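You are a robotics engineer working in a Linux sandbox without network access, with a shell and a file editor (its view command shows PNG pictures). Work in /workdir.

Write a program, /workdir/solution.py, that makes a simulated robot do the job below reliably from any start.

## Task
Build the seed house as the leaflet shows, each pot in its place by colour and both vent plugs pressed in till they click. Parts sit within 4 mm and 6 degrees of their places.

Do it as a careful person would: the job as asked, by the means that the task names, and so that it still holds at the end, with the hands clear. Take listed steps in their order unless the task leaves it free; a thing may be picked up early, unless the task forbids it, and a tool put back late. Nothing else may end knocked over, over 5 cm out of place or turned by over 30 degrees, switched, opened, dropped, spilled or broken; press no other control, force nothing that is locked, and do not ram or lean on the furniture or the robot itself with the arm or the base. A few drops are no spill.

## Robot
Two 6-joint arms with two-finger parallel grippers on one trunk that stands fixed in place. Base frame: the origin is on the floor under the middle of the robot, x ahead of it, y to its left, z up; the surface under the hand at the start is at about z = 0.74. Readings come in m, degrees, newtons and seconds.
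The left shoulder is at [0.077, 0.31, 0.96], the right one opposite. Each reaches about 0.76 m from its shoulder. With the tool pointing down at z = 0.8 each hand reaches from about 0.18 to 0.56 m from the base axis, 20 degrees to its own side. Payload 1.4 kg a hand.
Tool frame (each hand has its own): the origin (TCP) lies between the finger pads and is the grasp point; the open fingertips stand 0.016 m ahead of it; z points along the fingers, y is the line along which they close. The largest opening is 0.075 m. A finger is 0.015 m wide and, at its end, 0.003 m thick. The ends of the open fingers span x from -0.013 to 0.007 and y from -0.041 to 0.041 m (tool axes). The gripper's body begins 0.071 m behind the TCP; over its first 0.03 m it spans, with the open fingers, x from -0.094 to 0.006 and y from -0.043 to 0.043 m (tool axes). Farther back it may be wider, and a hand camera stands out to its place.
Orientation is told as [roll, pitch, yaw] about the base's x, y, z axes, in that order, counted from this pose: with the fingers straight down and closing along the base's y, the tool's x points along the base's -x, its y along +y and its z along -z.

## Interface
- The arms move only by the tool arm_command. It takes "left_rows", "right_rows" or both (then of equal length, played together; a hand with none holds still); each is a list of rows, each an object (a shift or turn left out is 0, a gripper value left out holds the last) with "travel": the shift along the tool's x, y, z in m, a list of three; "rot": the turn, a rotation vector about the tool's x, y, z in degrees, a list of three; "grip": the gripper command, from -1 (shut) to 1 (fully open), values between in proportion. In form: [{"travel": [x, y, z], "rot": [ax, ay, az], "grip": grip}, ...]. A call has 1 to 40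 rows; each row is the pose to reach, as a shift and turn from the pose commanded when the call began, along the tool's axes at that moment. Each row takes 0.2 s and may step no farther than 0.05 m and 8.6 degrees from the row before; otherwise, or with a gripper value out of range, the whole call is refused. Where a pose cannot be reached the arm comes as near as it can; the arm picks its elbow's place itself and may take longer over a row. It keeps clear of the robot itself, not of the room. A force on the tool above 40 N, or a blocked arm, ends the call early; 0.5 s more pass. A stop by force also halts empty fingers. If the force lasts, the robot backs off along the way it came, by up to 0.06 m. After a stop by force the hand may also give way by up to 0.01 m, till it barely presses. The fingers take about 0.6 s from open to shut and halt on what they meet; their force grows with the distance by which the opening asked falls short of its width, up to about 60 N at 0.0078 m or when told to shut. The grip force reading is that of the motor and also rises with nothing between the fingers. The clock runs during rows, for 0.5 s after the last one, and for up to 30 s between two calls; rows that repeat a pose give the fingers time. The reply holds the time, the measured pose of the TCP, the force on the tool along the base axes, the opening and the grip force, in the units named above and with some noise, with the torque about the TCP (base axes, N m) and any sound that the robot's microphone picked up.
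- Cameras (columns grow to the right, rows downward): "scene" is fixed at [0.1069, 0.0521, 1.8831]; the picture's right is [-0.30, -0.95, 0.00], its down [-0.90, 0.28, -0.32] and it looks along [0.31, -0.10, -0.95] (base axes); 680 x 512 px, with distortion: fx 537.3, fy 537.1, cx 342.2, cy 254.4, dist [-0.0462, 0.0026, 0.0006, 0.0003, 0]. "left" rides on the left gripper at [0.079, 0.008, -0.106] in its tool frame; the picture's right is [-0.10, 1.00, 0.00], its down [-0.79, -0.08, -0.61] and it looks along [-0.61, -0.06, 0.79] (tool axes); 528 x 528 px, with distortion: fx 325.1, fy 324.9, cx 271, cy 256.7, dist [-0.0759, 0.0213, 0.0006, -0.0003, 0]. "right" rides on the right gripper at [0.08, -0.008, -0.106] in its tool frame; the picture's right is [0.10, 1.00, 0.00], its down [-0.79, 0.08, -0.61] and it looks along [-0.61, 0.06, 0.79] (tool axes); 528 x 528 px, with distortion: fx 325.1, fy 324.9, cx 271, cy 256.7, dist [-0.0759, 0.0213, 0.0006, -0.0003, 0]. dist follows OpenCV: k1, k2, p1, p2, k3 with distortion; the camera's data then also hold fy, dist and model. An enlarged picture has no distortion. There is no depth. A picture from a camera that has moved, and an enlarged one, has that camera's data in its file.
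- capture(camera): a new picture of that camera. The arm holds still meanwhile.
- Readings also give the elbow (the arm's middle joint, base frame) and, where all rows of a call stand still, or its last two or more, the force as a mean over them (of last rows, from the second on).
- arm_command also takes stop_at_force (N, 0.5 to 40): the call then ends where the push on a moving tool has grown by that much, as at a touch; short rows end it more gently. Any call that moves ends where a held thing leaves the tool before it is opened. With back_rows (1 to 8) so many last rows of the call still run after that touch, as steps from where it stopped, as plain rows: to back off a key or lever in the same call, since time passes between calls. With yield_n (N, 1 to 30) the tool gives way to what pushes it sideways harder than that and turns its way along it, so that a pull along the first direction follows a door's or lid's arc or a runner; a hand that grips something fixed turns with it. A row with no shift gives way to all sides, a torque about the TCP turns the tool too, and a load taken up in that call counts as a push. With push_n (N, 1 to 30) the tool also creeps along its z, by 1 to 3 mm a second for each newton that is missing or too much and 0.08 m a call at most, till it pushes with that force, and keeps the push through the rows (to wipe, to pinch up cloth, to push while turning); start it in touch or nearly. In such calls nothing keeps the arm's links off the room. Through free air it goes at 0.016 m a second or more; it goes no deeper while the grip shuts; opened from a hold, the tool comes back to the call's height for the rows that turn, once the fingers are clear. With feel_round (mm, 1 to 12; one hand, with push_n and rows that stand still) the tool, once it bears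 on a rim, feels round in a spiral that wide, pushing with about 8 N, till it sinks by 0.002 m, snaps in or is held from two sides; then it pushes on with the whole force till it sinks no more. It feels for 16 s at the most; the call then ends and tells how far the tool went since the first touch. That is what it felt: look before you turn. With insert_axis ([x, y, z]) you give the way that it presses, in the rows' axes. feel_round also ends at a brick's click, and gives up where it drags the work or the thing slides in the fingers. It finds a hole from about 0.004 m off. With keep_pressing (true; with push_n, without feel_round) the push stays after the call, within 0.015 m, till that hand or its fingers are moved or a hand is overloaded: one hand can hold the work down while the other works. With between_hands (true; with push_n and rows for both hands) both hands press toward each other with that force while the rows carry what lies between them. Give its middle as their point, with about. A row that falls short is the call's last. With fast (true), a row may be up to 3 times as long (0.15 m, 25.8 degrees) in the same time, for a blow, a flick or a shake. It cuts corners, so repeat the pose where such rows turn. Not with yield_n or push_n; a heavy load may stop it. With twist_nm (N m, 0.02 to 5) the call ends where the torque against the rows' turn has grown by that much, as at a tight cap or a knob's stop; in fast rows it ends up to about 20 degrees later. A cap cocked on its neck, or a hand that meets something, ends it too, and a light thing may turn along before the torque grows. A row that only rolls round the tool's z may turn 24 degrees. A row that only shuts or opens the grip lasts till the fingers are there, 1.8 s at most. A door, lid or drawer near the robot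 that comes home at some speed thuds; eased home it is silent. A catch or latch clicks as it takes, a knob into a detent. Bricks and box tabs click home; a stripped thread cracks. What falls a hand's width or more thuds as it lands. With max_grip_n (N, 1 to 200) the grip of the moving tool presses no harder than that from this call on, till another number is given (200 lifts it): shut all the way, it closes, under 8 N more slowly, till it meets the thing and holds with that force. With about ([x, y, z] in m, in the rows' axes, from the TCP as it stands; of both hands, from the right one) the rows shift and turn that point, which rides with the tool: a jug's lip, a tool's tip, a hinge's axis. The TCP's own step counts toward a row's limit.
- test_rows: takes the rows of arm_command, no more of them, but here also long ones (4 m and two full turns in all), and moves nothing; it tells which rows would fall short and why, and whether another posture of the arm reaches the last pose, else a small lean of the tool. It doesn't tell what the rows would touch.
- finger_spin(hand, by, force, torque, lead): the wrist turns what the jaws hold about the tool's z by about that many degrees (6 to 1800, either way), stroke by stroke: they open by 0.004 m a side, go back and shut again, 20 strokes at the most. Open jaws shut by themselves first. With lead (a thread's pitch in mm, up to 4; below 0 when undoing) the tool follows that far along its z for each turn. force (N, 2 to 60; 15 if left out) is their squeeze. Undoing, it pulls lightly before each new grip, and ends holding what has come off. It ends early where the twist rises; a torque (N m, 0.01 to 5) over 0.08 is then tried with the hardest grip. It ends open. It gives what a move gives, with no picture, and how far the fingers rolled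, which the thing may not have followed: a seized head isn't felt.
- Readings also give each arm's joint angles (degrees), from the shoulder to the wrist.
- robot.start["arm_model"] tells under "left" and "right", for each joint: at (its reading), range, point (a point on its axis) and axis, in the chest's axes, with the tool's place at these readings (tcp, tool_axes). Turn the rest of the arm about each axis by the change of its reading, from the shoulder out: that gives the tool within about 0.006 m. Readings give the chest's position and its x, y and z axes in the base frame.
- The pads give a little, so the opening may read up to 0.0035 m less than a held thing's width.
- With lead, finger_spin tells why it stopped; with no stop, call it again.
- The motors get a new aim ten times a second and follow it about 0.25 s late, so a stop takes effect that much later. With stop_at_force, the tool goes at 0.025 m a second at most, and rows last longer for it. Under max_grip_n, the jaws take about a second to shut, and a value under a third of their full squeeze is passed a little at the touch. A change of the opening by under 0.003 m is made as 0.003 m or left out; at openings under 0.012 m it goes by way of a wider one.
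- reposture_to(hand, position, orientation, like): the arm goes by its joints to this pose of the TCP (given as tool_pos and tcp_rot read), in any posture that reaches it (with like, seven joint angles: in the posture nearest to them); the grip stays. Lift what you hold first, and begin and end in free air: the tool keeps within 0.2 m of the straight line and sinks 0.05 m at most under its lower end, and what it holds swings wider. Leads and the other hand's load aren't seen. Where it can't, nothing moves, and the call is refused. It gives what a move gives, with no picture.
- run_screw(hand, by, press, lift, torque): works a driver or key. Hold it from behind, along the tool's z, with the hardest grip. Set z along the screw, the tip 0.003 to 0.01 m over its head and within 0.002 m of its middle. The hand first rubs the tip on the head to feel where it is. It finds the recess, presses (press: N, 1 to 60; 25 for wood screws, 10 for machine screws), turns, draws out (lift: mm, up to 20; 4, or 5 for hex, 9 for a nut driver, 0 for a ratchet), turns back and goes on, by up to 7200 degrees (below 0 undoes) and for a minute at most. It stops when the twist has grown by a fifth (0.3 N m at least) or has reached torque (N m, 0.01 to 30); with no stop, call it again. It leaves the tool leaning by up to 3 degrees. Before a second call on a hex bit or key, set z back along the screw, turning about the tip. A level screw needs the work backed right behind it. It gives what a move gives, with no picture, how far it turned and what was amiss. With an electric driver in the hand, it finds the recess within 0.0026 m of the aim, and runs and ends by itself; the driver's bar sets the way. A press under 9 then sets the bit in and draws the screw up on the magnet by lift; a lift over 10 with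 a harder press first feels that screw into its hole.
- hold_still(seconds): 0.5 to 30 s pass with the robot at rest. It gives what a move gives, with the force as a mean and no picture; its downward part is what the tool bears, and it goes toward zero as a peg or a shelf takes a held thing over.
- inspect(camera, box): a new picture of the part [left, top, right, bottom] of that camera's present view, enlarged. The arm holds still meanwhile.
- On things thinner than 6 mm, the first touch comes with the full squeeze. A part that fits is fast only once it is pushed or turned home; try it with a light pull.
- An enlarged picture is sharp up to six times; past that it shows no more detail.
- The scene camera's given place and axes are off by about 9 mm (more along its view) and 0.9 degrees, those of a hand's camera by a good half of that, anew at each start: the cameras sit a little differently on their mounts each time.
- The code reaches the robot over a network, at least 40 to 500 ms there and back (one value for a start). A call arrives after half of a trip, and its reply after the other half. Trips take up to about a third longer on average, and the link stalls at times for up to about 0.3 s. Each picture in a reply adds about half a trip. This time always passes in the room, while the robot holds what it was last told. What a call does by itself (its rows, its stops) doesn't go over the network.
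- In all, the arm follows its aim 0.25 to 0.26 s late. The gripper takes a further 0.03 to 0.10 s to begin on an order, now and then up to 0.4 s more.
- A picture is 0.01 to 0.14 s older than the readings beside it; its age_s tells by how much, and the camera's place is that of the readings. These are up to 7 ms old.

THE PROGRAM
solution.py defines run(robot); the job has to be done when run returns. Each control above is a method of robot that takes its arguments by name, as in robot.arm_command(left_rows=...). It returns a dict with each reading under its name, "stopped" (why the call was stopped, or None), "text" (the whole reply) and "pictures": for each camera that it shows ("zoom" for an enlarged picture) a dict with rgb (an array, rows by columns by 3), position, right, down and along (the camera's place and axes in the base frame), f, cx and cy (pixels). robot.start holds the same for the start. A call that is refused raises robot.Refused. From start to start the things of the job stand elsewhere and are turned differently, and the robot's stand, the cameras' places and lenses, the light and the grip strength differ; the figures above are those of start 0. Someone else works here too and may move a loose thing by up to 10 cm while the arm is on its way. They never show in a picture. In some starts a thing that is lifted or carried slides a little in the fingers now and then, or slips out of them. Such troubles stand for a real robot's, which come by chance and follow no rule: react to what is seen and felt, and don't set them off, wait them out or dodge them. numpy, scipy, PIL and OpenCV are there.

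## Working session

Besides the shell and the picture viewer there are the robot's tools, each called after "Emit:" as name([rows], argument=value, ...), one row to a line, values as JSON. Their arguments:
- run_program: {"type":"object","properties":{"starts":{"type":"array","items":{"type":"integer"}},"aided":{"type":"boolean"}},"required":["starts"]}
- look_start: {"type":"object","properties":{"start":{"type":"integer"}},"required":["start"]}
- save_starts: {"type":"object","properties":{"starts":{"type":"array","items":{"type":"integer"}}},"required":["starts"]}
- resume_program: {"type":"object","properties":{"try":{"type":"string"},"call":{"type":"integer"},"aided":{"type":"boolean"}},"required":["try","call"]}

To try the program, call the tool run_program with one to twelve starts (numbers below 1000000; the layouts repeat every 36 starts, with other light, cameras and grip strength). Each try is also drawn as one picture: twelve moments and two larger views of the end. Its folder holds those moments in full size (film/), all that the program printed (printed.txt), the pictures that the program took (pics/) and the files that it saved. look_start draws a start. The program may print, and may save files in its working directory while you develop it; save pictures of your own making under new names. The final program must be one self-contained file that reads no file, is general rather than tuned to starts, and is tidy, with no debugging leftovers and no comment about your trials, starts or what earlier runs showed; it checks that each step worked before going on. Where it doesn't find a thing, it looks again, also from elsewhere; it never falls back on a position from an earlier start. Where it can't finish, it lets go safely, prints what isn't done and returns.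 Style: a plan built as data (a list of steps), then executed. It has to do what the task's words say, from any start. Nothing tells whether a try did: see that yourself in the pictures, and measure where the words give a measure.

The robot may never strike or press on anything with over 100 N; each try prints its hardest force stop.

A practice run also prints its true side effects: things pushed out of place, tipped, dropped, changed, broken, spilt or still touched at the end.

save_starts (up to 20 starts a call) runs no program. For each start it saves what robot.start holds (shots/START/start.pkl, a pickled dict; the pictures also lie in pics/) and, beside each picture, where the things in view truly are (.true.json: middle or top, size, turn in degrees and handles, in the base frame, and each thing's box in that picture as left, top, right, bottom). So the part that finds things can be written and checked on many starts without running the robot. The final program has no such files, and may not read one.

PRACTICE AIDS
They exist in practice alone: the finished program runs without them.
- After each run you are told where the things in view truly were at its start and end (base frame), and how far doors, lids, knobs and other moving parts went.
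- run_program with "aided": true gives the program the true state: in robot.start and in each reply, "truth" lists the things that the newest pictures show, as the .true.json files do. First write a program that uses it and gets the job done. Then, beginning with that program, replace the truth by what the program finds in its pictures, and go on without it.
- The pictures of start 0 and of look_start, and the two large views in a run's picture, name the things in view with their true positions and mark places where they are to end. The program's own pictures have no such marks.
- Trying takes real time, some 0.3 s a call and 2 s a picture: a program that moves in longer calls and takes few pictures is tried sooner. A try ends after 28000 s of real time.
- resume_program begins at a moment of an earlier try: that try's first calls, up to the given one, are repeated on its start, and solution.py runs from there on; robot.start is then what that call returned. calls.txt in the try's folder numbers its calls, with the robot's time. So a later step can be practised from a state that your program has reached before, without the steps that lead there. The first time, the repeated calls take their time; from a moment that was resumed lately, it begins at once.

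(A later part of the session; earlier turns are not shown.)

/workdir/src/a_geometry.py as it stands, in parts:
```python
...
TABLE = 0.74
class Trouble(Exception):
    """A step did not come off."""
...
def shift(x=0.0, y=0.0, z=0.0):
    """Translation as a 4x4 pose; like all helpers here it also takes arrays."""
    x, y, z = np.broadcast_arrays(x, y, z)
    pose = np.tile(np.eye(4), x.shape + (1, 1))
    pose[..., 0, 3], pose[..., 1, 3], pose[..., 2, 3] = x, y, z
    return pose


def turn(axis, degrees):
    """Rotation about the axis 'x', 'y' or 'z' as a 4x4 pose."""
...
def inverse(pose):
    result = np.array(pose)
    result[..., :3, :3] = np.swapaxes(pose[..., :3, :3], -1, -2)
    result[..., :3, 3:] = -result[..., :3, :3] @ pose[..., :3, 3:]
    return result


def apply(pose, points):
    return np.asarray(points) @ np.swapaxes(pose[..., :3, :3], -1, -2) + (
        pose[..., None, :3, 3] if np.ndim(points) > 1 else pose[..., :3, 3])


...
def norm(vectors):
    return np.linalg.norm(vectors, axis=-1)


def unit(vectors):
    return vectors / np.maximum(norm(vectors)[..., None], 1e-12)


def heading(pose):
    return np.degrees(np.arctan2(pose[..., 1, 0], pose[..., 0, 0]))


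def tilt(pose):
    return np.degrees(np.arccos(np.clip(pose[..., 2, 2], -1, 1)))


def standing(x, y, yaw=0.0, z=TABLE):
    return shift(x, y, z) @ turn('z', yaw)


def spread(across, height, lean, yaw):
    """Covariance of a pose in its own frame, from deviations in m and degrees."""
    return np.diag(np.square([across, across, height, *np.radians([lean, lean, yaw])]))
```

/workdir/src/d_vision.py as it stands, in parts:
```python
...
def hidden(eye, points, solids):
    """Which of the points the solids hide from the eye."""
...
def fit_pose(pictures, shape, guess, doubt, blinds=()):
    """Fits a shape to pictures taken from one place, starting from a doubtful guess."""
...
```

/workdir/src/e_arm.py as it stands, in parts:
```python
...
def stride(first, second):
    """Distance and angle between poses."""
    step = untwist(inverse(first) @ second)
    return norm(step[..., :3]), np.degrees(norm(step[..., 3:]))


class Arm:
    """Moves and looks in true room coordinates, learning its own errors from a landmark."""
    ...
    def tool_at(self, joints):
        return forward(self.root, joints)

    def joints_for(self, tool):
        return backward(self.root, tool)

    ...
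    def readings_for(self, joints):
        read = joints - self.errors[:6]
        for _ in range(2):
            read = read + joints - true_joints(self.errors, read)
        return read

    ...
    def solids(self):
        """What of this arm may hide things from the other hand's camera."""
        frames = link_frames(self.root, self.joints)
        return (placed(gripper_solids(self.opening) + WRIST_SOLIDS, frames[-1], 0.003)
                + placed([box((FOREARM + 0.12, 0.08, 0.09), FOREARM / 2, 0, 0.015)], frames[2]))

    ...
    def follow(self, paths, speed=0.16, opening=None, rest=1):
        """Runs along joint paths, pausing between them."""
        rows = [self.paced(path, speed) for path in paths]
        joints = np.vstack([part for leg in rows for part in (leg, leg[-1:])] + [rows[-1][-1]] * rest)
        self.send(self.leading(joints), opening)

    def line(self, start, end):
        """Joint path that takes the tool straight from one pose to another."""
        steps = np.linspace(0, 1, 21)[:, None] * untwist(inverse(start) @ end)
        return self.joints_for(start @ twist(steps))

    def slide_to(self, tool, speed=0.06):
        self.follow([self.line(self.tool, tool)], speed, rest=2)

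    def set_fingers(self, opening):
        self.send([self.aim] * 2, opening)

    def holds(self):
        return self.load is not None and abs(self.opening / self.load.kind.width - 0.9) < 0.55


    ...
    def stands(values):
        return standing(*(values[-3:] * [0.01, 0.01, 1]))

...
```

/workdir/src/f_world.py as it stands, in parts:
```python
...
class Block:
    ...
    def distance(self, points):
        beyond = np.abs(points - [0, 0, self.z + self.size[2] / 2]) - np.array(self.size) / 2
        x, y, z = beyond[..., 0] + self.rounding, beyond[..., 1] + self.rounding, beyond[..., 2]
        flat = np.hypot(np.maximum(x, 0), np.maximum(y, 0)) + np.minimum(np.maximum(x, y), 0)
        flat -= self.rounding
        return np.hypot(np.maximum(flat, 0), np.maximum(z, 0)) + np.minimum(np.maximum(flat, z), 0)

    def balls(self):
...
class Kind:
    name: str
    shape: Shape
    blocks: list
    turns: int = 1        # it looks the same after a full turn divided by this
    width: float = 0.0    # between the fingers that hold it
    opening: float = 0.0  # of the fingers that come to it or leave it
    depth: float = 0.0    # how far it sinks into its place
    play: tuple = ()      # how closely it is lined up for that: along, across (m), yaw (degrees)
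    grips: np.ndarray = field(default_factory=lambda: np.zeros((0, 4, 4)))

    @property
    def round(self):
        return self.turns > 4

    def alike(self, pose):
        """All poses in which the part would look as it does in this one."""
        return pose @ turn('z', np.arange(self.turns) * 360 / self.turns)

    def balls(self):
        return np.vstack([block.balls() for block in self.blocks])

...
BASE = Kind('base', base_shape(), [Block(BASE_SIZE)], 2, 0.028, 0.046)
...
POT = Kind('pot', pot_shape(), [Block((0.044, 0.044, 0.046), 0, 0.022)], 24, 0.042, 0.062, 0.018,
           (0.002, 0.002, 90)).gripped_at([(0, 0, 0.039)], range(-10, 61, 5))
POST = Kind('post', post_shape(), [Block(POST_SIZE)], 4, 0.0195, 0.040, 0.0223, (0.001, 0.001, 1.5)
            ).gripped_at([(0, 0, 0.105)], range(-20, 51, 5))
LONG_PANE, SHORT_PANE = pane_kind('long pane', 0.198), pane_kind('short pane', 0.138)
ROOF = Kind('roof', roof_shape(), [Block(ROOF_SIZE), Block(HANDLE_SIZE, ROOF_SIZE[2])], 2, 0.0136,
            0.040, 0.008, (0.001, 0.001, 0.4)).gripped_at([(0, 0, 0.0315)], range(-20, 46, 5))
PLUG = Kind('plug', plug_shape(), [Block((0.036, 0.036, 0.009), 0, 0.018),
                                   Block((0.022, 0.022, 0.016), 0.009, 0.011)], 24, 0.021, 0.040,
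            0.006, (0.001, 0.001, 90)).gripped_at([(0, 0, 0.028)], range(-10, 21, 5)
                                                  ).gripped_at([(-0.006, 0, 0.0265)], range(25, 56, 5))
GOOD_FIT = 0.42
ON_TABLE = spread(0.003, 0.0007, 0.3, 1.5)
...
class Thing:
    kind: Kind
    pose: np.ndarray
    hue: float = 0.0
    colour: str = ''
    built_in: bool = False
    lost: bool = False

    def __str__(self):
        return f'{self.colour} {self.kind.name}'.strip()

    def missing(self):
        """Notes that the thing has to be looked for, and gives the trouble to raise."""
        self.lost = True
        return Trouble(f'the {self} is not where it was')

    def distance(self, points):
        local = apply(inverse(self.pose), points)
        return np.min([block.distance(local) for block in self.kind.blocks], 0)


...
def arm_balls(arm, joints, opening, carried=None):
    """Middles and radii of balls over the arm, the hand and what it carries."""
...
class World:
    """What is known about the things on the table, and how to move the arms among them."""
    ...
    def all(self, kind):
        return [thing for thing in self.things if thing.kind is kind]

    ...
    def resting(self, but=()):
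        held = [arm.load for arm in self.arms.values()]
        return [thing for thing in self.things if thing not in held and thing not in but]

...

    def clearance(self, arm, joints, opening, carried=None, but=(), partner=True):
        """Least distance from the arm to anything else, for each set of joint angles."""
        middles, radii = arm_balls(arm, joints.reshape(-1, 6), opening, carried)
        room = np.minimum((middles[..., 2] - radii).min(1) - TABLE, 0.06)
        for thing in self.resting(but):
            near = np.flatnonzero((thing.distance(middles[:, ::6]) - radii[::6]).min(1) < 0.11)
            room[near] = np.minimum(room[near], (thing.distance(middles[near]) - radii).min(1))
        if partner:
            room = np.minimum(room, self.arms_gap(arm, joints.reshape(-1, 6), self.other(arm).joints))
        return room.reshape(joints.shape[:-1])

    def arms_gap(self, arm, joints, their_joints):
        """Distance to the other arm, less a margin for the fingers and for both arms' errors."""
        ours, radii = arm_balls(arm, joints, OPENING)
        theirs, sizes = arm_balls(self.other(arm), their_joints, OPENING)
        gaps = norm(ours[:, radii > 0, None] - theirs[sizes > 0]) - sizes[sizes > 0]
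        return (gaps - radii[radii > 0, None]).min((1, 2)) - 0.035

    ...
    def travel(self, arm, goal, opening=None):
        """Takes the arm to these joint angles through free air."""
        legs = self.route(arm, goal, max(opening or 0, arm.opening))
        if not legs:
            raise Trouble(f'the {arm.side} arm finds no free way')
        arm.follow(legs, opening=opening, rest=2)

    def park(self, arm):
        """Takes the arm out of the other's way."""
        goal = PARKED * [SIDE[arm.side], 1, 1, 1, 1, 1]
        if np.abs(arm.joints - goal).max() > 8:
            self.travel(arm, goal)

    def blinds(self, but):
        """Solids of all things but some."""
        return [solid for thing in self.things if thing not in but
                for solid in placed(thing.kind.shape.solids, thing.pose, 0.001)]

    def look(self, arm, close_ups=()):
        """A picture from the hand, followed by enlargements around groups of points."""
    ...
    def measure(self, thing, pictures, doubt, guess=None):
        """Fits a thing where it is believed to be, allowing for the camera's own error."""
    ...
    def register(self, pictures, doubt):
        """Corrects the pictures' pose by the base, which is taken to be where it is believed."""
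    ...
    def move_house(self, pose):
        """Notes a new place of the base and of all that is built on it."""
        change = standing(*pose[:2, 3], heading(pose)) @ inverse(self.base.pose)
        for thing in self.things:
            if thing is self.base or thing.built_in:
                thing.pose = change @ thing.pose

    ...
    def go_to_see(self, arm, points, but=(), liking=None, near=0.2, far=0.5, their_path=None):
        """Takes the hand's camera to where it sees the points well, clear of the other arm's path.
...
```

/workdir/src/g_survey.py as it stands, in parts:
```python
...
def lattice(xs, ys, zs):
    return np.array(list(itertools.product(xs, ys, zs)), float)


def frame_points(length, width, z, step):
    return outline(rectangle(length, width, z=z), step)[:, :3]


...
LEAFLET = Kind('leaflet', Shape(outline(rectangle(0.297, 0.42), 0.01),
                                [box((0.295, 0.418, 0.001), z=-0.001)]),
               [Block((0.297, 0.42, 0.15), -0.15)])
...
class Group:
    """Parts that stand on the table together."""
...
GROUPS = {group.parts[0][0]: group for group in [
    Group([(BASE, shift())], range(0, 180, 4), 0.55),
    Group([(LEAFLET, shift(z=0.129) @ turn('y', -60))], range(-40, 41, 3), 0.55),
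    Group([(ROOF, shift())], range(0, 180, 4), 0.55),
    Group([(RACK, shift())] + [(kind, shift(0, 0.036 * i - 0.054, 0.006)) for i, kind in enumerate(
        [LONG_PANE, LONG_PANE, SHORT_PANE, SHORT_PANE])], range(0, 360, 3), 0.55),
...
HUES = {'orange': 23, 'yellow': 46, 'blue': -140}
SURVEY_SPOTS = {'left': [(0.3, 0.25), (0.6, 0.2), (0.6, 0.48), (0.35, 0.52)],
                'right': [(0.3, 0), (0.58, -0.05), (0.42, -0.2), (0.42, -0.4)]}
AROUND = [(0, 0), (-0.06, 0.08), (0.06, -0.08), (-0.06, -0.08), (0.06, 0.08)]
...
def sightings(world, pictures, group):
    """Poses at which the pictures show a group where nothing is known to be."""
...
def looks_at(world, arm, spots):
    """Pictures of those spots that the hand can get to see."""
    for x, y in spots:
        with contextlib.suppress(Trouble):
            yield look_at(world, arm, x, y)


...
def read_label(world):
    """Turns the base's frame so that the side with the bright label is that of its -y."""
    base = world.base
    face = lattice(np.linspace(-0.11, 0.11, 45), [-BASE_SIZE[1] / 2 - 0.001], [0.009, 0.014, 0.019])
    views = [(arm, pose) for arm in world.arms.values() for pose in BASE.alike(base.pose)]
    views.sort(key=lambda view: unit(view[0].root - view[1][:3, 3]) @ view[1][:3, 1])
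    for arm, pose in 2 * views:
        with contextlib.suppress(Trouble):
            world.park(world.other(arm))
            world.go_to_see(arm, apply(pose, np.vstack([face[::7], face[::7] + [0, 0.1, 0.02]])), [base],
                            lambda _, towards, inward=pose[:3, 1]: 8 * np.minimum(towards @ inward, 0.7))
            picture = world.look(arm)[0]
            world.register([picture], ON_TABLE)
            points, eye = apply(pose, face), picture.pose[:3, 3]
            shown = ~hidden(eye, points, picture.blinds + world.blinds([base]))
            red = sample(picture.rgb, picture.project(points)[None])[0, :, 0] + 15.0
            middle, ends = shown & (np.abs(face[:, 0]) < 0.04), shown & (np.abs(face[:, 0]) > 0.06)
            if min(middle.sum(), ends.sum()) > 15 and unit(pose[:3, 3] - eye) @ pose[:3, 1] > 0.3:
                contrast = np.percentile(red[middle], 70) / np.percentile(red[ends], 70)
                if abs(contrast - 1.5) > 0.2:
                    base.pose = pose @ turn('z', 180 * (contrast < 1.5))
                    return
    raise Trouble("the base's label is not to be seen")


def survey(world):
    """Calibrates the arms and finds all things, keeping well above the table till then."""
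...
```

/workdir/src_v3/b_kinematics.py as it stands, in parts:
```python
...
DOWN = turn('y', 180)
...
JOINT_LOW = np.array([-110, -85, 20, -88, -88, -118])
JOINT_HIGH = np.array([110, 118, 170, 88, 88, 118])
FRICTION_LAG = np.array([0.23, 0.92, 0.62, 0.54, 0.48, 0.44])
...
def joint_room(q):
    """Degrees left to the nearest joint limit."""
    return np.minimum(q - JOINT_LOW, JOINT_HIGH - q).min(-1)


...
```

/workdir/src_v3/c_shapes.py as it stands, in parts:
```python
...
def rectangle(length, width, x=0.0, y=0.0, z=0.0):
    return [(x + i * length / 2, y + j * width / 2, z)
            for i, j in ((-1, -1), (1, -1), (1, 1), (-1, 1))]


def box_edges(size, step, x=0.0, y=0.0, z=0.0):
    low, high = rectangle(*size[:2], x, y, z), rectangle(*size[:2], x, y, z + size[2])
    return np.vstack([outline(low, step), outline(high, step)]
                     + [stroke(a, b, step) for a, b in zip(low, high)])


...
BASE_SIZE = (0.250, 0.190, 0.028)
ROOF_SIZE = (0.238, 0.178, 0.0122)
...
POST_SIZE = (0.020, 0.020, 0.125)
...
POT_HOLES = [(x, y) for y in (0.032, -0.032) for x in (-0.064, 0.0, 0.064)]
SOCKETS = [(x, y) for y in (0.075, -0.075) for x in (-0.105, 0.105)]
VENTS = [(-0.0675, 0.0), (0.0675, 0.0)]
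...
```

View /workdir/pics/a.png

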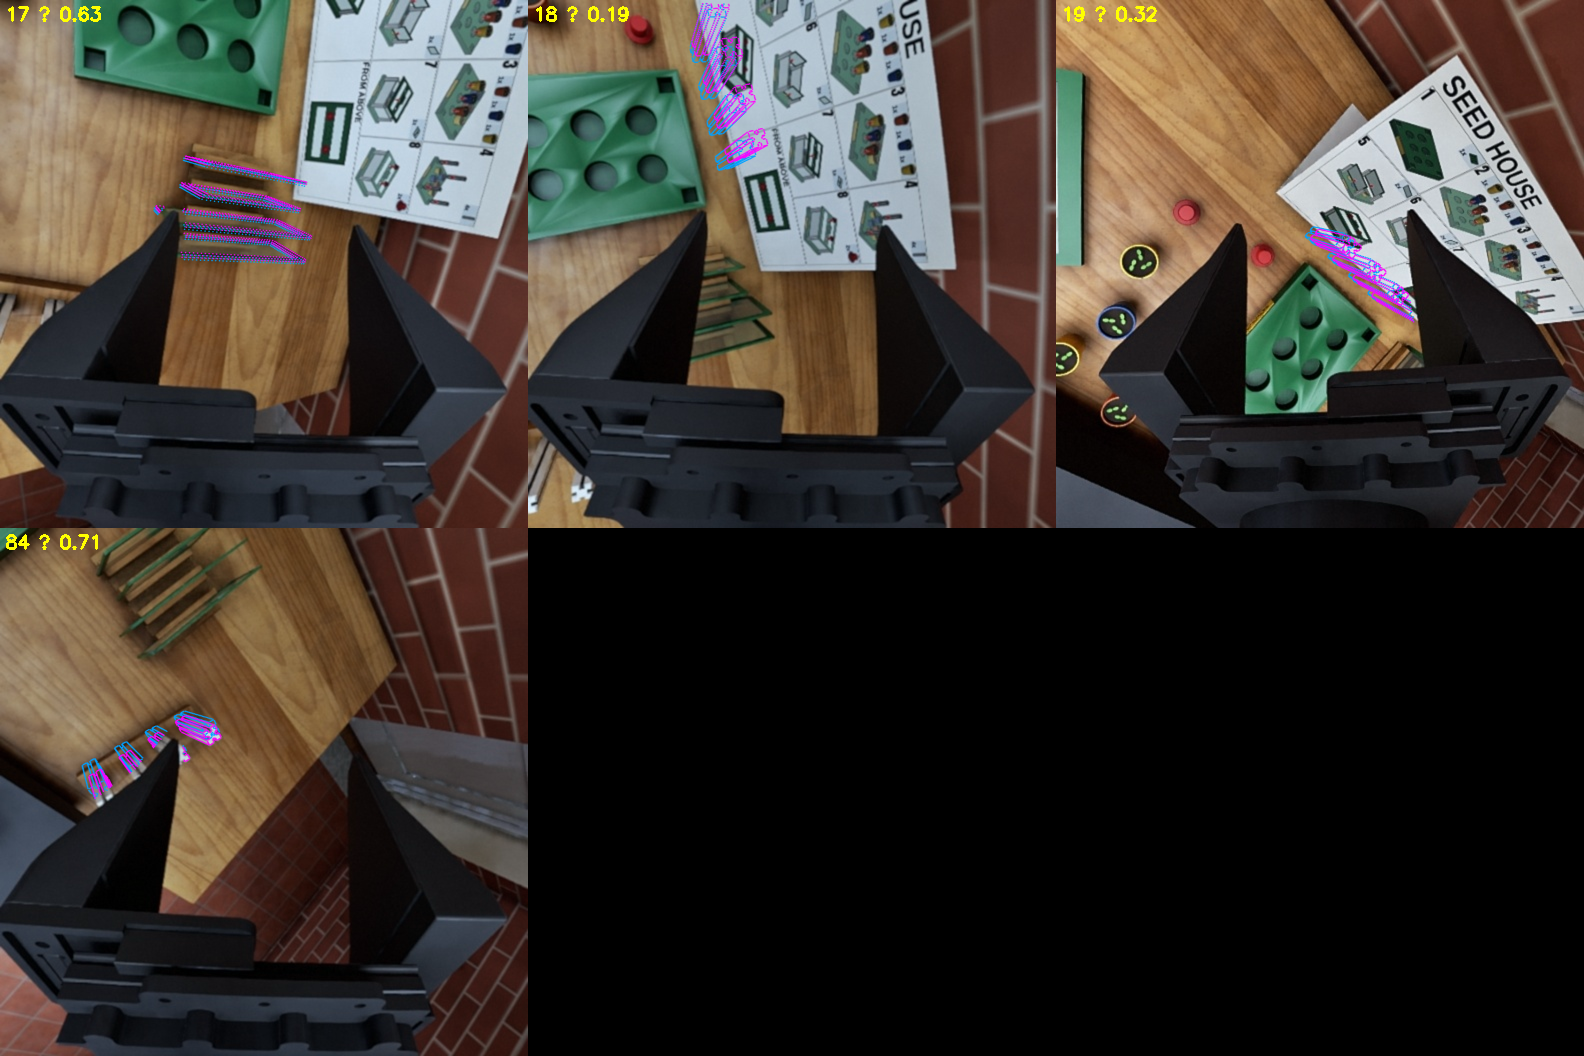

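```bash
cd /workdir; python3 - <<'E'
def sub(f,a,b,n=1):
    s=open(f).read();assert a in s,(f,a);open(f,'w').write(s.replace(a,b,n))
f='src/g_survey.py'
sub(f,"(0.42, -0.2), (0.42, -0.4)]","(0.42, -0.2), (0.48, -0.4), (0.28, -0.36)]")
sub(f,"if abs(contrast - 1.5) > 0.2:","if abs(contrast - 2) > 0.4:")
sub(f,"(contrast < 1.5)","(contrast < 2)")
s=open(f).read()
s+='''

def find_again(world, thing):
    """Looks for a thing that was moved or has slipped, around where it was last known."""
    kind, last = thing.kind, thing.pose
    movers = [other for other in world.things if other is thing or other.built_in and kind is BASE]
    parts = [(other.kind, inverse(last) @ other.pose) for other in movers]
    group = Group(parts, range(1) if kind.round else range(0, 360, 4), 0.5)
    arms = sorted(world.arms.values(),
                  key=lambda arm: norm(arm.root - last[:3, 3]) + 0.3 * (arm.load is not None))
    pictures = []
    for arm in arms:
        for picture in looks_at(world, arm, last[:2, 3] + AROUND):
            pictures.append(picture)
            world.things = [other for other in world.things if other not in movers]
            pose = next(sightings(world, pictures, group), None)
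            world.things += movers
            if pose is not None:
                pose = min(kind.alike(pose), key=lambda turned: stride(last, turned)[1])
                for other, (_, place) in zip(movers, parts):
                    other.pose = pose @ place
                thing.lost = False
                return
    raise Trouble(f'the {thing} is not to be found')
'''
open(f,'w').write(s)
f='src/f_world.py'
a='''        """Least distance from the arm to anything else, for each set of joint angles."""
        middles, radii = arm_balls(arm, joints.reshape(-1, 6), opening, carried)
        room = np.minimum((middles[..., 2] - radii).min(1) - TABLE, 0.06)
        for thing in self.resting(but):
            near = np.flatnonzero((thing.distance(middles[:, ::6]) - radii[::6]).min(1) < 0.11)
            room[near] = np.minimum(room[near], (thing.distance(middles[near]) - radii).min(1))
        if partner:
            room = np.minimum(room, self.arms_gap(arm, joints.reshape(-1, 6), self.other(arm).joints))
        return room.reshape(joints.shape[:-1])
'''
b='''        """Distances from the arm to the table and to each thing, for each set of joint angles."""
        middles, radii = arm_balls(arm, joints, opening, carried)
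        gaps = [(middles[..., 2] - radii).min(1) - TABLE]
        for thing in self.resting(but):
            near = np.flatnonzero((thing.distance(middles[:, ::6]) - radii[::6]).min(1) < 0.11)
            gaps.append(np.full(len(joints), 0.06))
            gaps[-1][near] = (thing.distance(middles[near]) - radii).min(1)
        return np.minimum(gaps, 0.06)

    def clearance(self, arm, joints, opening, carried=None):
        return np.minimum(self.gaps(arm, joints, opening, carried).min(0),
                          self.arms_gap(arm, joints, self.other(arm).joints))
'''
sub(f,a,b);sub(f,"def clearance(self, arm, joints, opening, carried=None, but=(), partner=True):","def gaps(self, arm, joints, opening, carried=None, but=()):")
sub(f,"    depth: float = 0.0    # how far it sinks into its place\n","    depth: float = 0.0    # how far it sinks into its place\n")
E
cat > src/h_skills.py <<'E'
# ---------------------------------------------------------------- taking and placing

BACK_OFF = 0.045
LIFT = 0.04
FROM_AFAR = spread(0.006, 0.001, 0.5, 3)
IN_FINGERS = spread(0.002, 0.002, 1.5, 1.5)
PANES = (LONG_PANE, SHORT_PANE)
SHOULDER = np.eye(6)[1]


def raised(pose, height):
    return shift(z=height) @ pose


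def backed(tool, distance=BACK_OFF):
    return tool @ shift(z=-distance)


def close_up(thing):
    """Points around which a picture is to be enlarged; only a plug is small enough to need it."""
    return [apply(thing.pose, box_edges((0.04, 0.04, 0.025), 0.04)[:, :3])] * (thing.kind is PLUG)


def see(world, thing, pictures, doubt=ON_TABLE):
    """Measures a thing anew and tells how far it is from where it was believed to be."""
    fit = world.measure(thing, pictures, doubt)
    if fit.agreement < GOOD_FIT:
        raise thing.missing()
    believed, thing.pose = thing.pose, fit.pose
    return stride(believed, fit.pose)[0]


def see_load(world, arm, pictures):
    """Measures, with the hand's own camera, how the load lies in the fingers."""
    thing = arm.load
    for doubt in (IN_FINGERS, 16 * IN_FINGERS):
        doubt = doubt * np.outer(*[[1, 1, 1, 1, 1, not thing.kind.round]] * 2)
        fit = fit_pose(pictures, thing.kind.shape, thing.pose, doubt, world.blinds([thing]))
        if fit.agreement >= GOOD_FIT:
            thing.pose, arm.in_hand = fit.pose, inverse(arm.tool) @ fit.pose
            return


def close_on(world, arm, thing, grip):
    """Comes to the thing, looks at it from near by and shuts the fingers on it."""
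    kind, colour = thing.kind, thing.colour
    world.park(world.other(arm))
    for _ in range(3):
        world.travel(arm, arm.joints_for(backed(thing.pose @ grip)), kind.opening)
        pictures = world.look(arm, close_up(thing))
        if see(world, thing, pictures, FROM_AFAR) < 0.006:
            break
    if kind is POT:
        thing.hue = hue(pictures[0], thing.pose)
        name_colours(world)
        if thing.colour != colour:
            raise Trouble(f'the pot is {thing.colour}, not {colour}')
    tool = thing.pose @ grip
    arm.follow([arm.line(arm.tool, backed(tool, 0.03)), arm.line(backed(tool, 0.03), tool)], 0.05)
    arm.set_fingers(0)
    arm.load, arm.in_hand = thing, inverse(arm.tool) @ thing.pose
    arm.in_hand[1, 3] = inverse(grip)[1, 3]
    if not arm.holds():
        raise Trouble(f'the fingers have missed the {thing}')


def take(world, arm, thing, grip):
    close_on(world, arm, thing, grip)
    arm.slide_to(raised(arm.tool, LIFT))
    thing.pose = arm.tool @ arm.in_hand
    if thing.kind not in PANES:
        see_load(world, arm, world.look(arm, close_up(thing)))


def let_go(arm):
    thing = arm.load
    thing.pose = arm.tool @ arm.in_hand
    arm.load = None
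    arm.set_fingers(thing.kind.opening)
    arm.slide_to(backed(arm.tool))


def set_down(world, arm, spot):
    """Stands the load on the table and sees that it stands."""
    thing = arm.load
    world.travel(arm, arm.joints_for(raised(spot, 0.02) @ inverse(arm.in_hand)))
    see_load(world, arm, world.look(arm, close_up(thing)))
    arm.slide_to(raised(spot, -0.001) @ inverse(arm.in_hand), 0.04)
    let_go(arm)
    thing.pose = standing(*thing.pose[:2, 3], heading(thing.pose))
    see(world, thing, world.look(arm, close_up(thing)))


def slide_base(world, arm, grip, path):
    """Pinches the base between two holes and skims it over the table along a path of poses."""
    base = world.base
    close_on(world, arm, base, grip)
    tools = raised(path, 0.012) @ grip
    arm.follow([arm.line(arm.tool, tools[0]), arm.joints_for(tools),
                arm.line(tools[-1], path[-1] @ grip)], 0.05, rest=2)
    let_go(arm)
    see(world, base, world.look(arm), FROM_AFAR)
    world.move_house(base.pose)


def shoulder_turn(arm, joints, height):
    """How far the shoulder alone has to turn to bring the load to this height."""
    levels = (arm.tool_at(np.array([joints, joints + SHOULDER])) @ arm.in_hand)[:, 2, 3]
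    return (height - levels[0]) / (levels[1] - levels[0])


def miss(arm, joints, mouth):
    """By how many times its play the load would miss the mouth if the shoulder lowered it."""
    joints = joints + SHOULDER * shoulder_turn(arm, joints, mouth[2, 3])
    off = inverse(mouth) @ arm.tool_at(joints) @ arm.in_hand
    return np.r_[off[:2, 3], heading(off)] / arm.load.kind.play


def line_up(arm, mouth):
    """Trims single joints, while friction holds the others, till the load hovers over the mouth."""
    extra = np.zeros(6)
    for count in range(16):
        left = miss(arm, arm.joints, mouth)
        effects = 100 * (np.array([miss(arm, arm.joints + nudge, mouth)
                                   for nudge in 0.01 * np.eye(6)]) - left)
        level = abs((arm.tool @ arm.in_hand)[2, 3] - mouth[2, 3] - 0.007) < 0.002
        if level and norm(left) < 0.8 + count / 20:
            return
        step = np.zeros(6)
        for _ in range(2):
            if norm(left) > 0.6:
                steps = -(effects @ left) / (norm(effects) ** 2 + 0.5)
                joint = 2 + np.argmin(norm(left + steps[:, None] * effects)[2:])
                step[joint], left = step[joint] + steps[joint], left + steps[joint] * effects[joint]
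        step = np.clip(step, -2, 2)
        step[1] = shoulder_turn(arm, arm.joints + step, mouth[2, 3] + 0.007)
        step[1] *= abs(step[1]) > 0.25
        before = arm.read
        arm.send([before + step + np.sign(step) * (0.8 * FRICTION_LAG + extra)] * 2)
        extra += 0.6 * np.clip(np.sign(step) * (before + step - arm.read), -0.3, 0.3)


def hover(arm, mouth):
    """Brings the load to where the shoulder alone would lower it into the mouth."""
    joints = arm.joints_for(mouth @ inverse(arm.in_hand))
    joints += SHOULDER * shoulder_turn(arm, joints, mouth[2, 3] + 0.011)
    arm.follow([np.linspace(arm.joints, joints, 5)], 0.04)
    line_up(arm, mouth)


def dip(arm, height):
    """Lowers the load by the shoulder, leaning a little against the elbow's wish to follow."""
    angle = shoulder_turn(arm, arm.joints, height) + FRICTION_LAG[1]
    arm.send([arm.read + [0, angle, -0.25, 0, 0, 0]] * 2)


def station(world, eye, seat, points, but, liking):
    """Places the free hand where it sees the points and leaves the other room for its work."""
    arm = world.other(eye)
    tools = raised(seat, np.linspace(0, arm.load.kind.depth + 0.03, 3)) @ inverse(arm.in_hand)
    tools = np.concatenate([tools, [backed(tools[0])]])
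    world.go_to_see(eye, points, [arm.load, *but], liking, their_path=arm.joints_for(tools))


def see_from_outside(world, arm, pictures, doubt):
    """Measures the load in the other hand's pictures, which the base ties to the room."""
    world.register(pictures, ON_TABLE)
    for spreading in (doubt, 9 * FIRST_SIGHT):
        fit = world.measure(arm.load, pictures, spreading)
        if fit.agreement >= GOOD_FIT:
            arm.load.pose, arm.in_hand = fit.pose, inverse(arm.tool) @ fit.pose
            return
    raise Trouble(f'the {arm.load} is not to be seen')


def watch_pane(world, arm, seat):
    """The other hand's view of a pane and of the two loose posts whose grooves take it."""
    pane, eye = arm.load, world.other(arm)
    ends = np.outer([-0.5, 0.5], [pane.kind.blocks[0].size[0], 0, 0])
    tops = apply(raised(seat, pane.kind.depth), ends)
    posts = [min(world.all(POST), key=lambda post: post.distance(top)) for top in tops]
    station(world, eye, seat, np.vstack([tops + [0, 0, z] for z in (-0.1, 0, 0, 0.08)]), posts,
            lambda _, towards: -8 * np.abs(np.abs(towards @ seat[:3, 1]) - 0.3))

    def observe(doubt):
        pictures = world.look(eye, tops[:, None])
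        see_from_outside(world, arm, pictures, doubt)
        fits = [world.measure(post, [pictures[0], zoom], spread(0.0004, 0.0002, 1.2, 1))
                for post, zoom in zip(posts, pictures[1:])]
        heads = np.array([apply(inverse(seat) @ fit.pose, [0, 0, POST_SIZE[2]]) for fit in fits])
        along, across, height = (apply(inverse(seat) @ pane.pose, ends) - heads).T
        inside = (np.abs(along).max() < 0.0092 and np.ptp(along) < 0.017
                  and np.abs(across).max() < 0.0014 and height.max() < -0.003)
        yaw = np.degrees(np.arctan2(*(heads[1] - heads[0])[1::-1]))
        return seat @ standing(*heads.mean(0)[:2], yaw, pane.kind.depth), inside
    return eye, observe


def watch_roof(world, arm, seat):
    """The other hand's view of the roof over the house."""
    roof, eye, mouth = arm.load, world.other(arm), raised(seat, ROOF.depth)
    corners = rectangle(*ROOF_SIZE[:2])
    points = np.vstack([apply(mouth, corners),
                        apply(world.base.pose, rectangle(*BASE_SIZE[:2], z=BASE_SIZE[2]))])
    station(world, eye, seat, points, [world.base],
            lambda _, towards: -6 * np.abs(towards[:, 2] + 0.6))

    def observe(doubt):
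        see_from_outside(world, arm, world.look(eye, [points]), doubt)
        return mouth, apply(inverse(mouth) @ roof.pose, corners)[:, 2].max() < -0.003
    return eye, observe


def host_of(world, kind):
    """What a part of this kind is set into."""
    return world.all(ROOF)[0] if kind is PLUG else world.base


def host_seen(world, kind, pictures):
    """What carries poses on the host, as it is believed to be, to where the pictures show them."""
    host = host_of(world, kind)
    fit = world.measure(host, pictures, ON_TABLE)
    if fit.agreement < GOOD_FIT:
        raise world.base.missing()
    return fit.pose @ inverse(host.pose)


def watch_own(world, arm, seat):
    """The hand's own view of a small load and of the hole for it."""
    thing = arm.load

    def observe(_):
        thing.pose = arm.tool @ arm.in_hand
        pictures = world.look(arm, close_up(thing))
        see_load(world, arm, pictures)
        mouth = host_seen(world, thing.kind, pictures) @ raised(seat, thing.kind.depth)
        return mouth, (inverse(mouth) @ thing.pose)[2, 3] < -0.0025
    return arm, observe


FIRST_SIGHT, NEXT_SIGHT = spread(0.004, 0.003, 1.5, 1.5), spread(0.001, 0.001, 0.5, 0.5)


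def probe(arm, observe):
    """Lines the load up and dips it till it is seen to be in; gives the pose of the mouth."""
    mouth, _ = observe(FIRST_SIGHT)
    hovering, trims = False, 0
    for _ in range(24):
        if not hovering:
            hover(arm, mouth)
            hovering, trims = True, 0
        elif norm(miss(arm, arm.joints, mouth)) > 1.3 + 0.3 * trims:
            line_up(arm, mouth)
            trims += 1
        else:
            dip(arm, mouth[2, 3] - 0.0065)
            hovering = False
        mouth, inside = observe(NEXT_SIGHT)
        if inside:
            return mouth
    arm.slide_to(raised(arm.tool, 0.025))
    raise Trouble(f'the {arm.load} does not go in')


def seen_offset(world, eye, thing, seat):
    """How a part lies relative to its seat, as this hand sees it."""
    thing.pose = seat
    pictures = world.look(eye, close_up(thing))
    seat = host_seen(world, thing.kind, pictures) @ seat
    doubt = spread(0.001, 0.004, 1.5, 1.5) * np.outer(*[[1, 1, 1, 1, 1, not thing.kind.round]] * 2)
    fit = fit_pose(pictures, thing.kind.shape, seat, doubt, world.blinds([thing]))
    return inverse(seat) @ fit.pose if fit.agreement >= GOOD_FIT else None


def insert(world, arm, seat):
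    """Sets the load into its seat, lets go and sees that it sits there."""
    thing, kind = arm.load, arm.load.kind
    world.park(world.other(arm))
    world.travel(arm, arm.joints_for(raised(seat, kind.depth + 0.02) @ inverse(arm.in_hand)))
    watch = watch_pane if kind in PANES else watch_roof if kind is ROOF else watch_own
    eye, observe = watch(world, arm, seat)
    mouth = probe(arm, observe)
    arm.slide_to(mouth @ shift(z=-kind.depth - 0.001) @ inverse(arm.in_hand), 0.04)
    let_go(arm)
    thing.built_in = True
    seen_offset(world, eye, thing, seat)


def press(world, arm, plug, tool):
    """Pushes on a plug's knob with shut fingers, harder and harder, till it clicks."""
    world.park(world.other(arm))
    world.travel(arm, arm.joints_for(raised(tool, 0.02)), PLUG.opening)
    seat = plug.pose
    see(world, plug, world.look(arm, close_up(plug)))
    tool, plug.pose = shift(*(plug.pose - seat)[:3, 3]) @ tool, seat
    arm.set_fingers(0)
    arm.slide_to(tool, 0.03)
    aim, touching = arm.aim, arm.tool
    for depth in np.arange(0.005, 0.071, 0.005):
        arm.send([aim + arm.joints_for(raised(touching, -depth)) - arm.joints_for(touching)] * 2)
        plug.clicked = 'snap' in arm.reply.get('heard', '')
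        if plug.clicked or stride(touching, arm.tool)[0] > 0.008:
            break
    arm.send([aim] * 2)
    arm.slide_to(raised(arm.tool, 0.03))
    if not plug.clicked:
        raise Trouble('the plug has not clicked')


E
cat > src/i_choices.py <<'E'
# ---------------------------------------------------------------- choosing hands, grips and places

def risk(spare, scale):
    """A cost that is 1 where nothing is to spare, fades with more, and bars less."""
    return np.where(spare < 0, np.inf, np.exp(-np.maximum(spare, 0) / scale))


def joint_risk(arm, joints):
    spare = np.minimum(joints - arm.errors[:6] - JOINT_LOW, JOINT_HIGH - joints + arm.errors[:6])
    return risk(spare.min(0) - 3, 4).sum(-1) + 0.03 * norm(joints[0, ..., 4:] / [60, 90]) ** 2


def reach(arm, kind, poses, grips, inserting):
    """Joint angles on the way to and from a part in these poses and their risk, by turn and grip."""
    tools = kind.alike(poses[..., None, :, :])[..., None, :, :] @ grips
    lift = kind.depth + 0.02 if inserting else LIFT
    joints = arm.joints_for(np.array([tools, backed(tools), raised(tools, lift)]))
    cost = joint_risk(arm, joints)
    if inserting:  # a nearly stretched arm is too clumsy for it
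        cost += risk(joints[2, ..., 2] - (42 if kind in PANES else 28), 4)
    return joints, cost


def access(world, arm, thing, pose, grips, inserting=False):
    """The risk, by turn and grip, of having the hand at a thing that is in this pose."""
    joints, cost = reach(arm, thing.kind, pose, grips, inserting)
    usable = np.isfinite(cost)
    at, before, above = joints[:, usable]
    gaps = [world.gaps(arm, station, thing.kind.opening, but=[thing])
            for station in (at, (at + before) / 2, before, above)]
    cost[usable] += risk(np.min(gaps, 0) - 0.0015, 0.003).sum(0)
    return cost


def awkwardness(grips):
    return 0.15 * (tilt(grips @ DOWN) / 45) ** 2 + 2 * norm(grips[:, :2, 3])


def rough_risks(world, kind, poses, inserting):
    """By arm, pose and grip, the risk to the joints alone at the best turn."""
    return np.array([np.concatenate([reach(arm, kind, chunk, kind.grips, inserting)[1].min(-2)
                                     for chunk in np.array_split(poses, len(poses) // 50 + 1)])
                     for arm in world.arms.values()])


def rough_transfers(kind, taking, placing):
    """The least risk, over arms and grips, from each place of taking to each of placing."""
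    return np.array([(start[:, None] + placing + awkwardness(kind.grips)).min((0, 2))
                     for start in taking.swapaxes(0, 1)])


def cheapest_matching(costs):
    """The least sum over all ways to give each column a row of its own."""
    rows, columns = costs.shape[:2]
    return np.min([sum(costs[row, column] for column, row in enumerate(chosen))
                   for chosen in itertools.permutations(range(rows), columns)], 0)


@dataclass
class Transfer:
    cost: float
    arm: Arm
    thing: Thing
    grip: np.ndarray
    goal: np.ndarray


def transfers(world, things, goals, inserting):
    """The best way to take each thing to each goal, as rows of things."""
    kind, options = things[0].kind, []
    for arm in world.arms.values():
        taking = [access(world, arm, thing, thing.pose, kind.grips) for thing in things]
        placing = [access(world, arm, things[0], goal, kind.grips, inserting).min(0) for goal in goals]
        options.append([])
        for (thing, start), (goal, end) in itertools.product(zip(things, taking), zip(goals, placing)):
            costs = start + end + awkwardness(kind.grips)
            turned, grip = np.unravel_index(np.argmin(costs), costs.shape)
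            options[-1].append(Transfer(costs.min(), arm, thing, kind.alike(kind.grips[grip] * 0 + np.eye(4))[turned]
                                        @ kind.grips[grip], goal))
    best = [min(both, key=lambda option: option.cost) for both in zip(*options)]
    return np.array(best).reshape(len(things), len(goals))


def best_turn(world, arm, goal, inserting):
    """Of the poses in which the load would look as in the goal, the one the arm does best."""
    costs = access(world, arm, arm.load, goal, inverse(arm.in_hand)[None], inserting)[:, 0]
    return costs.min(), arm.load.kind.alike(goal)[np.argmin(costs)]


def free_spots(world, thing, keep_off=()):
    """Poses on the bare table, well away from other things and from these poses of the base."""
    (near, right), (far, left) = world.table
    points = lattice(np.arange(near + 0.02, far - 0.02, 0.025),
                     np.arange(right + 0.02, left - 0.02, 0.025), [TABLE + 0.02])
    others = world.resting([thing]) + [Thing(BASE, pose) for pose in keep_off]
    room = np.min([other.distance(points) for other in others], 0) - max(thing.kind.blocks[0].size[:2]) / 2
    return standing(*points[room > 0.025, :2].T), risk(room[room > 0.025] - 0.025, 0.015)


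def detour(world, thing, seat, keep_off=()):
    """The best transfer to a spot on the table from which the thing can be taken to the seat."""
    kind = thing.kind
    spots, costs = free_spots(world, thing, keep_off)
    there = rough_risks(world, kind, spots, False)
    costs += rough_transfers(kind, rough_risks(world, kind, thing.pose[None], False), there)[0]
    onward = rough_transfers(kind, there, rough_risks(world, kind, seat[None], True))[:, 0]
    order = np.argsort(costs + onward)[:8]
    options = transfers(world, [thing], spots[order], False)[0] if len(order) else []
    for option, index in zip(options, order):
        option.cost += onward[index]
    return min(options, key=lambda option: option.cost, default=Transfer(np.inf, *[None] * 4))


def next_transfer(world, things, seats):
    """Which thing to take to which seat first, so that the others can follow."""
    kind = things[0].kind
    options = transfers(world, things, seats, True)
    later = rough_transfers(kind, rough_risks(world, kind, np.array([t.pose for t in things]), False),
                            rough_risks(world, kind, np.array(seats), True))
    for (row, column), option in np.ndenumerate(options):
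        rest = cheapest_matching(np.delete(np.delete(np.minimum(later, 5), row, 0), column, 1))
        option.rank = option.cost + rest - 0.5 * norm(option.goal[:3, 3] - option.arm.root)
    return min(options.flat, key=lambda option: option.rank)


def base_paths(start, goals, count=9):
    """Poses of the base on the way to each goal; it turns mostly toward the end."""
    share = np.linspace(0, 1, count)[:, None]
    turning = (heading(goals) - heading(start) + 180) % 360 - 180
    x, y = (start[i, 3] + share * (goals[:, i, 3] - start[i, 3]) for i in (0, 1))
    return standing(x, y, heading(start) + share ** 1.5 * turning).swapaxes(0, 1)


def in_the_way(world, paths):
    """For each small loose thing, which of the base's paths come too near it."""
    return {thing: BASE.blocks[0].distance(apply(inverse(paths), thing.pose[:3, 3])).min(-1) < 0.036
            for thing in world.things if thing.kind.round and not thing.built_in}


def site_costs(world, sites, jobs):
    """For each pose of the base, the risk of taking the parts of these jobs to their seats."""
    total = np.zeros(len(sites))
    for kind, places in jobs:
        live = np.flatnonzero(np.isfinite(total))
        taking = rough_risks(world, kind, np.array([thing.pose for thing in world.all(kind)]), False)
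        costs = [rough_transfers(kind, taking, rough_risks(world, kind, sites[live] @ place, True))
                 for place in places]
        total[live] += cheapest_matching(np.stack(costs, 1))
    return total


def choose_site(world, jobs):
    """Where the base had best stand: an arm, its grip and a path, or None to leave it."""
    start = world.base.pose
    x, y, turning = lattice(np.arange(0.24, 0.53, 0.02), np.arange(-0.16, 0.23, 0.02),
                            np.arange(-100, 101, 10)).T
    paths = base_paths(start, standing(x, y, heading(start) + turning))
    rim = frame_points(*BASE_SIZE[:2], 0.02, 0.02)
    fixed = [thing for thing in world.resting([world.base]) if not thing.kind.round]
    paths = paths[apply(paths[:, -1], rim)[..., 0].min(1) > world.table[0][0] - 0.02]
    for step in range(8, 0, -1):
        points, at_start = apply(paths[:, step], rim), apply(start, rim)
        paths = paths[np.all([thing.distance(points).min(1) > min(
            0.012, thing.distance(at_start).min() - 0.002 + 0.002 * step) for thing in fixed], 0)]
    sites = np.concatenate([paths[:, -1], [start]])
    costs = site_costs(world, sites, jobs)
    costs += 0.3 * sum(risk(thing.distance(apply(sites, rim)).min(1), 0.02) for thing in fixed
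                       if thing.kind in GROUPS)
    costs[:-1] += 0.5 + 0.2 * sum(in_the_way(world, paths).values())
    grips = (BASE.alike(np.eye(4))[:, None] @ BASE.grips).reshape(-1, 4, 4)
    best = costs[-1], None
    for index in np.argsort(costs[:-1])[:300]:
        for arm in world.arms.values() if costs[index] < best[0] else ():
            tools = paths[index][:, None] @ grips
            joints = arm.joints_for(np.concatenate([tools, backed(tools[[0, -1]])]))
            risks = joint_risk(arm, joints) + awkwardness(grips)
            for grip in np.argsort(risks)[:6]:
                cost = costs[index] + 0.5 * risks[grip]
                if cost < best[0] and world.gaps(arm, joints[:, grip], BASE.opening, but=[
                        thing for thing in world.things if thing not in fixed]).min() > 0.01:
                    best = cost, (arm, grips[grip], paths[index])
    return best[1]


E
cat > src/j_plan.py <<'E'
# ---------------------------------------------------------------- the plan

def carry(world, transfer):
    """Takes the thing of a transfer in hand."""
    if not np.isfinite(transfer.cost):
        raise Trouble('no hand can take the part to its place')
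    take(world, transfer.arm, transfer.thing, transfer.grip)


def put_aside(world, transfer):
    carry(world, transfer)
    set_down(world, transfer.arm, best_turn(world, transfer.arm, transfer.goal, False)[1])


def place_base(world):
    """Slides the base to where the hands can build on it, after clearing its way."""
    jobs = [(step.kind, [place for _, place in step.places]) for step in PLAN
            if step.places and not step.kind.round]
    for _ in range(3):
        site = choose_site(world, jobs[::-1])
        if site is None:
            return
        arm, grip, path = site
        for thing, blocking in in_the_way(world, path).items():
            if blocking:
                seat = raised(path[-1], 0.01 if thing.kind is POT else 0.13)
                put_aside(world, detour(world, thing, seat, path))
        slide_base(world, arm, grip, path)


def open_seats(world, kind, places):
    seats = [(colour, host_of(world, kind).pose @ place) for colour, place in places]
    return [(colour, seat) for colour, seat in seats if not any(
        thing.built_in and stride(thing.pose, seat)[0] < 0.015 for thing in world.all(kind))]


def fit_parts(world, kind, places):
    """Fills these places with parts of a kind, by way of the table where no hand can do it in one."""
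    while seats := open_seats(world, kind, places):
        colour = seats[0][0]
        seats = [seat for wanted, seat in seats if wanted == colour]
        things = [thing for thing in world.all(kind) if thing.colour == colour and not thing.built_in]
        transfer = next_transfer(world, things, seats)
        if transfer.cost > 1.5 and kind not in PANES:
            other = min((detour(world, thing, seats[0]) for thing in things), key=lambda way: way.cost)
            if other.cost + 1 < transfer.cost:
                put_aside(world, other)
                continue
        carry(world, transfer)
        insert(world, transfer.arm, best_turn(world, transfer.arm, transfer.goal, True)[1])


def press_plugs(world):
    pushes = np.array([shift(z=0.025) @ turn('y', -lean) @ DOWN @ shift(-0.001, 0, -0.0155)
                       for lean in (10, 15, 20)])
    for plug in world.all(PLUG):
        if not plug.clicked:
            costs = {arm: access(world, arm, plug, plug.pose, pushes) + awkwardness(pushes)
                     for arm in world.arms.values()}
            arm = min(costs, key=lambda arm: costs[arm].min())
            turned, push = np.unravel_index(np.argmin(costs[arm]), costs[arm].shape)
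            press(world, arm, plug, PLUG.alike(plug.pose)[turned] @ pushes[push])


def stand_clear(world):
    for arm in world.arms.values():
        world.park(arm)


@dataclass
class Step:
    text: str
    action: callable
    kind: Kind = None
    places: list = ()  # of a colour and a pose on the base or, for a plug, on the roof

    def carry_out(self, world):
        self.action(world, *[self.kind, self.places] * bool(self.places))


def pot_row(holes, colours):
    return [(colour, shift(x, y, 0.010)) for colour, (x, y) in zip(colours, holes)]


PLAN = [
    Step('find the parts', survey),
    Step('set the base within reach', place_base),
    Step('set the back row of pots', fit_parts, POT, pot_row(POT_HOLES[:3], ('blue', 'orange', 'yellow'))),
    Step('set the front row of pots', fit_parts, POT, pot_row(POT_HOLES[3:], ('yellow', 'blue', 'orange'))),
    Step('stand the posts in their sockets', fit_parts, POST, [('', shift(x, y, 0.0057)) for x, y in SOCKETS]),
    Step('slide the long panes in', fit_parts, LONG_PANE, [('', shift(0, y, 0.028)) for y in (-0.075, 0.075)]),
    Step('slide the short panes in', fit_parts, SHORT_PANE, [('', standing(x, 0, 90, 0.028)) for x in (-0.105, 0.105)]),
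    Step('put the roof on', fit_parts, ROOF, [('', shift(z=0.1227))]),
    Step('set the plugs in the vents', fit_parts, PLUG, [('', shift(x, y, 0.0062)) for x, y in VENTS]),
    Step('press the plugs till they click', press_plugs),
    Step('take the hands away', stand_clear)]
E
python3 - <<'E'
def sub(f,a,b,n=1):
    s=open(f).read();assert a in s,(f,a);open(f,'w').write(s.replace(a,b,n))
sub('/workdir/src/f_world.py',"    lost: bool = False\n","    clicked: bool = False\n    lost: bool = False\n")
sub('/workdir/src/i_choices.py',"kind.alike(kind.grips[grip] * 0 + np.eye(4))[turned]","kind.alike(np.eye(4))[turned]")
E
cat > dev/dry.py <<'E'
exec(open('/workdir/dev/lib.py').read())
KN={v.name:v for v in list(globals().values()) if isinstance(v,Kind)}
class FakeRobot:
    def __init__(s,n): s.start=pickle.load(open(f'/workdir/shots/{n%36}/start.pkl','rb'))
def layout(s):
    W=World(FakeRobot(s));rng=np.random.default_rng(s)
    if s>=24:
        st=pickle.load(open(f'runs/032_start{s}/survey.pkl','rb'));T=[(t['kind'],t['pose']) for t in st['things'][2:]]
    else: T=pickle.load(open(f'dev/found{s}.pkl','rb'))
    W.things+=[Thing(KN[n],p) for n,p in T];W.base=W.all(BASE)[0]
    for p,c in zip(W.all(POT),rng.permutation(2*list(HUES))): p.colour=str(c)
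    points = np.vstack([apply(thing.pose, thing.kind.balls()[:, :3]) for thing in W.things if thing.kind in GROUPS and thing.kind is not LEAFLET])
    W.table = points[:, :2].min(0), points[:, :2].max(0)
    return W
OUT=[]
def send(self,aims,opening=None):
    aims=np.array(aims);r=joint_room(aims).min()
    if r<0: OUT.append(f'LIMIT{r:.0f}')
    self.aim=aims[-1];self.read=aims[-1].copy();self.reply={'heard':'snap'}
    if opening is not None: self.opening=opening
    if self.load: self.load.pose=self.tool@self.in_hand
Arm.send=send;Arm.leading=lambda self,j:self.readings_for(j);Arm.holds=lambda self:True
World.look=lambda *a,**k:[None]
def see(*a): return 0
def see_load(*a): pass
def hue(*a): return 0
def name_colours(*a): pass
def seen_offset(world,eye,thing,seat): thing.pose=seat;return np.eye(4)
def probe(arm,observe):
    m=raised(SEAT[0],arm.load.kind.depth);arm.slide_to(m@inverse(arm.in_hand));return m
SEAT=[0];_insert=insert
def insert(world,arm,seat): SEAT[0]=seat;_insert(world,arm,seat)
_carry=carry
def carry(world,t):
    if t.arm: OUT.append(f"{t.thing.kind.name[:2]}{t.arm.side[0].upper()}{t.cost:.1f}/{tilt(t.grip@DOWN):.0f}")
    _carry(world,t)
_sd=set_down
def set_down(*a): OUT[-1]+='>T';_sd(*a)
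_sb=slide_base
def slide_base(world,arm,grip,path):
    OUT.append(f"BASE{arm.side[0].upper()}({path[0,0,3]:.2f},{path[0,1,3]:.2f},{heading(path[0]):.0f})>({path[-1,0,3]:.2f},{path[-1,1,3]:.2f},{heading(path[-1]):.0f})");_sb(world,arm,grip,path)
_st=station
def station(world,eye,seat,points,but,liking):
    _st(world,eye,seat,points,but,liking);e=(eye.tool@eye.mount)[:3,3];d=points.mean(0)-e
    OUT[-1]+=f"[{norm(d):.2f},{abs(unit(d)@seat[:3,1]):.1f},{hidden(e,points,world.blinds([world.other(eye).load,*but])+world.other(eye).solids()).mean():.1f}]"
if __name__=='__main__':
  for s in map(int,sys.argv[1:]):
    W=layout(s);OUT.clear();t0=time.time()
    for step in PLAN[1:]:
        try: step.carry_out(W)
        except (Trouble,IndexError) as t:
            OUT.append(f'!!!{step.text[-12:]}: {t}')
            if not isinstance(t,IndexError): break
        if step is PLAN[1]: OUT.append('t%.0f'%(time.time()-t0))
    print(s,*OUT,'t%.0f'%(time.time()-t0),flush=True)
E
python3 dev/dry.py 0 24
```

```text
0 poL0.0/0>T BASER(0.50,-0.01,17)>(0.38,-0.02,-3) t6 poL0.2/0 poL0.2/0 poL0.3/0 poL0.2/0 poL0.3/5 poL0.4/15 poR0.1/35 poR0.0/15 poR0.0/10 poR0.0/0 loR0.1/35[0.32,0.3,0.0] loR0.0/15[0.33,0.3,0.0] shR0.2/45[0.27,0.3,0.0] shR0.0/15[0.28,0.3,0.0] roL0.2/15[0.44,0.8,0.1] plL0.3/20 plL0.5/50 t14
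24 BASEL(0.50,0.15,92)>(0.44,0.14,42) t4 poL0.2/0 poL0.2/0 poL0.2/0 poL0.2/0 poL0.3/0 poL0.3/5 poR0.0/15 poR0.0/15 poL0.2/35 poL0.1/30 loL0.1/25[0.27,0.3,0.0] loL1.5/40[0.30,0.3,0.0] shL0.1/25[0.36,0.3,0.1] shL0.0/15[0.35,0.4,0.0] roL0.1/15[0.48,0.4,0.1] plL0.3/15 plL0.3/10 t11
```

```bash
cd /workdir; export OMP_NUM_THREADS=1 OPENBLAS_NUM_THREADS=1; (python3 dev/dry.py $(seq 1 17) > /tmp/a1 2>&1 & python3 dev/dry.py $(seq 18 23) $(seq 25 35) > /tmp/a2 2>&1; wait; cat /tmp/a1 /tmp/a2 | sed -E 's/ p[ol][LR]0\.[0-5]\/[0-9]+ / /g;s/ p[ol][LR]0\.[0-5]\/[0-9]+ / /g')
```

```text
Still running in the background as job /tmp/bash_jobs.1000/eebbc2c68c24 (pid 6189).
```

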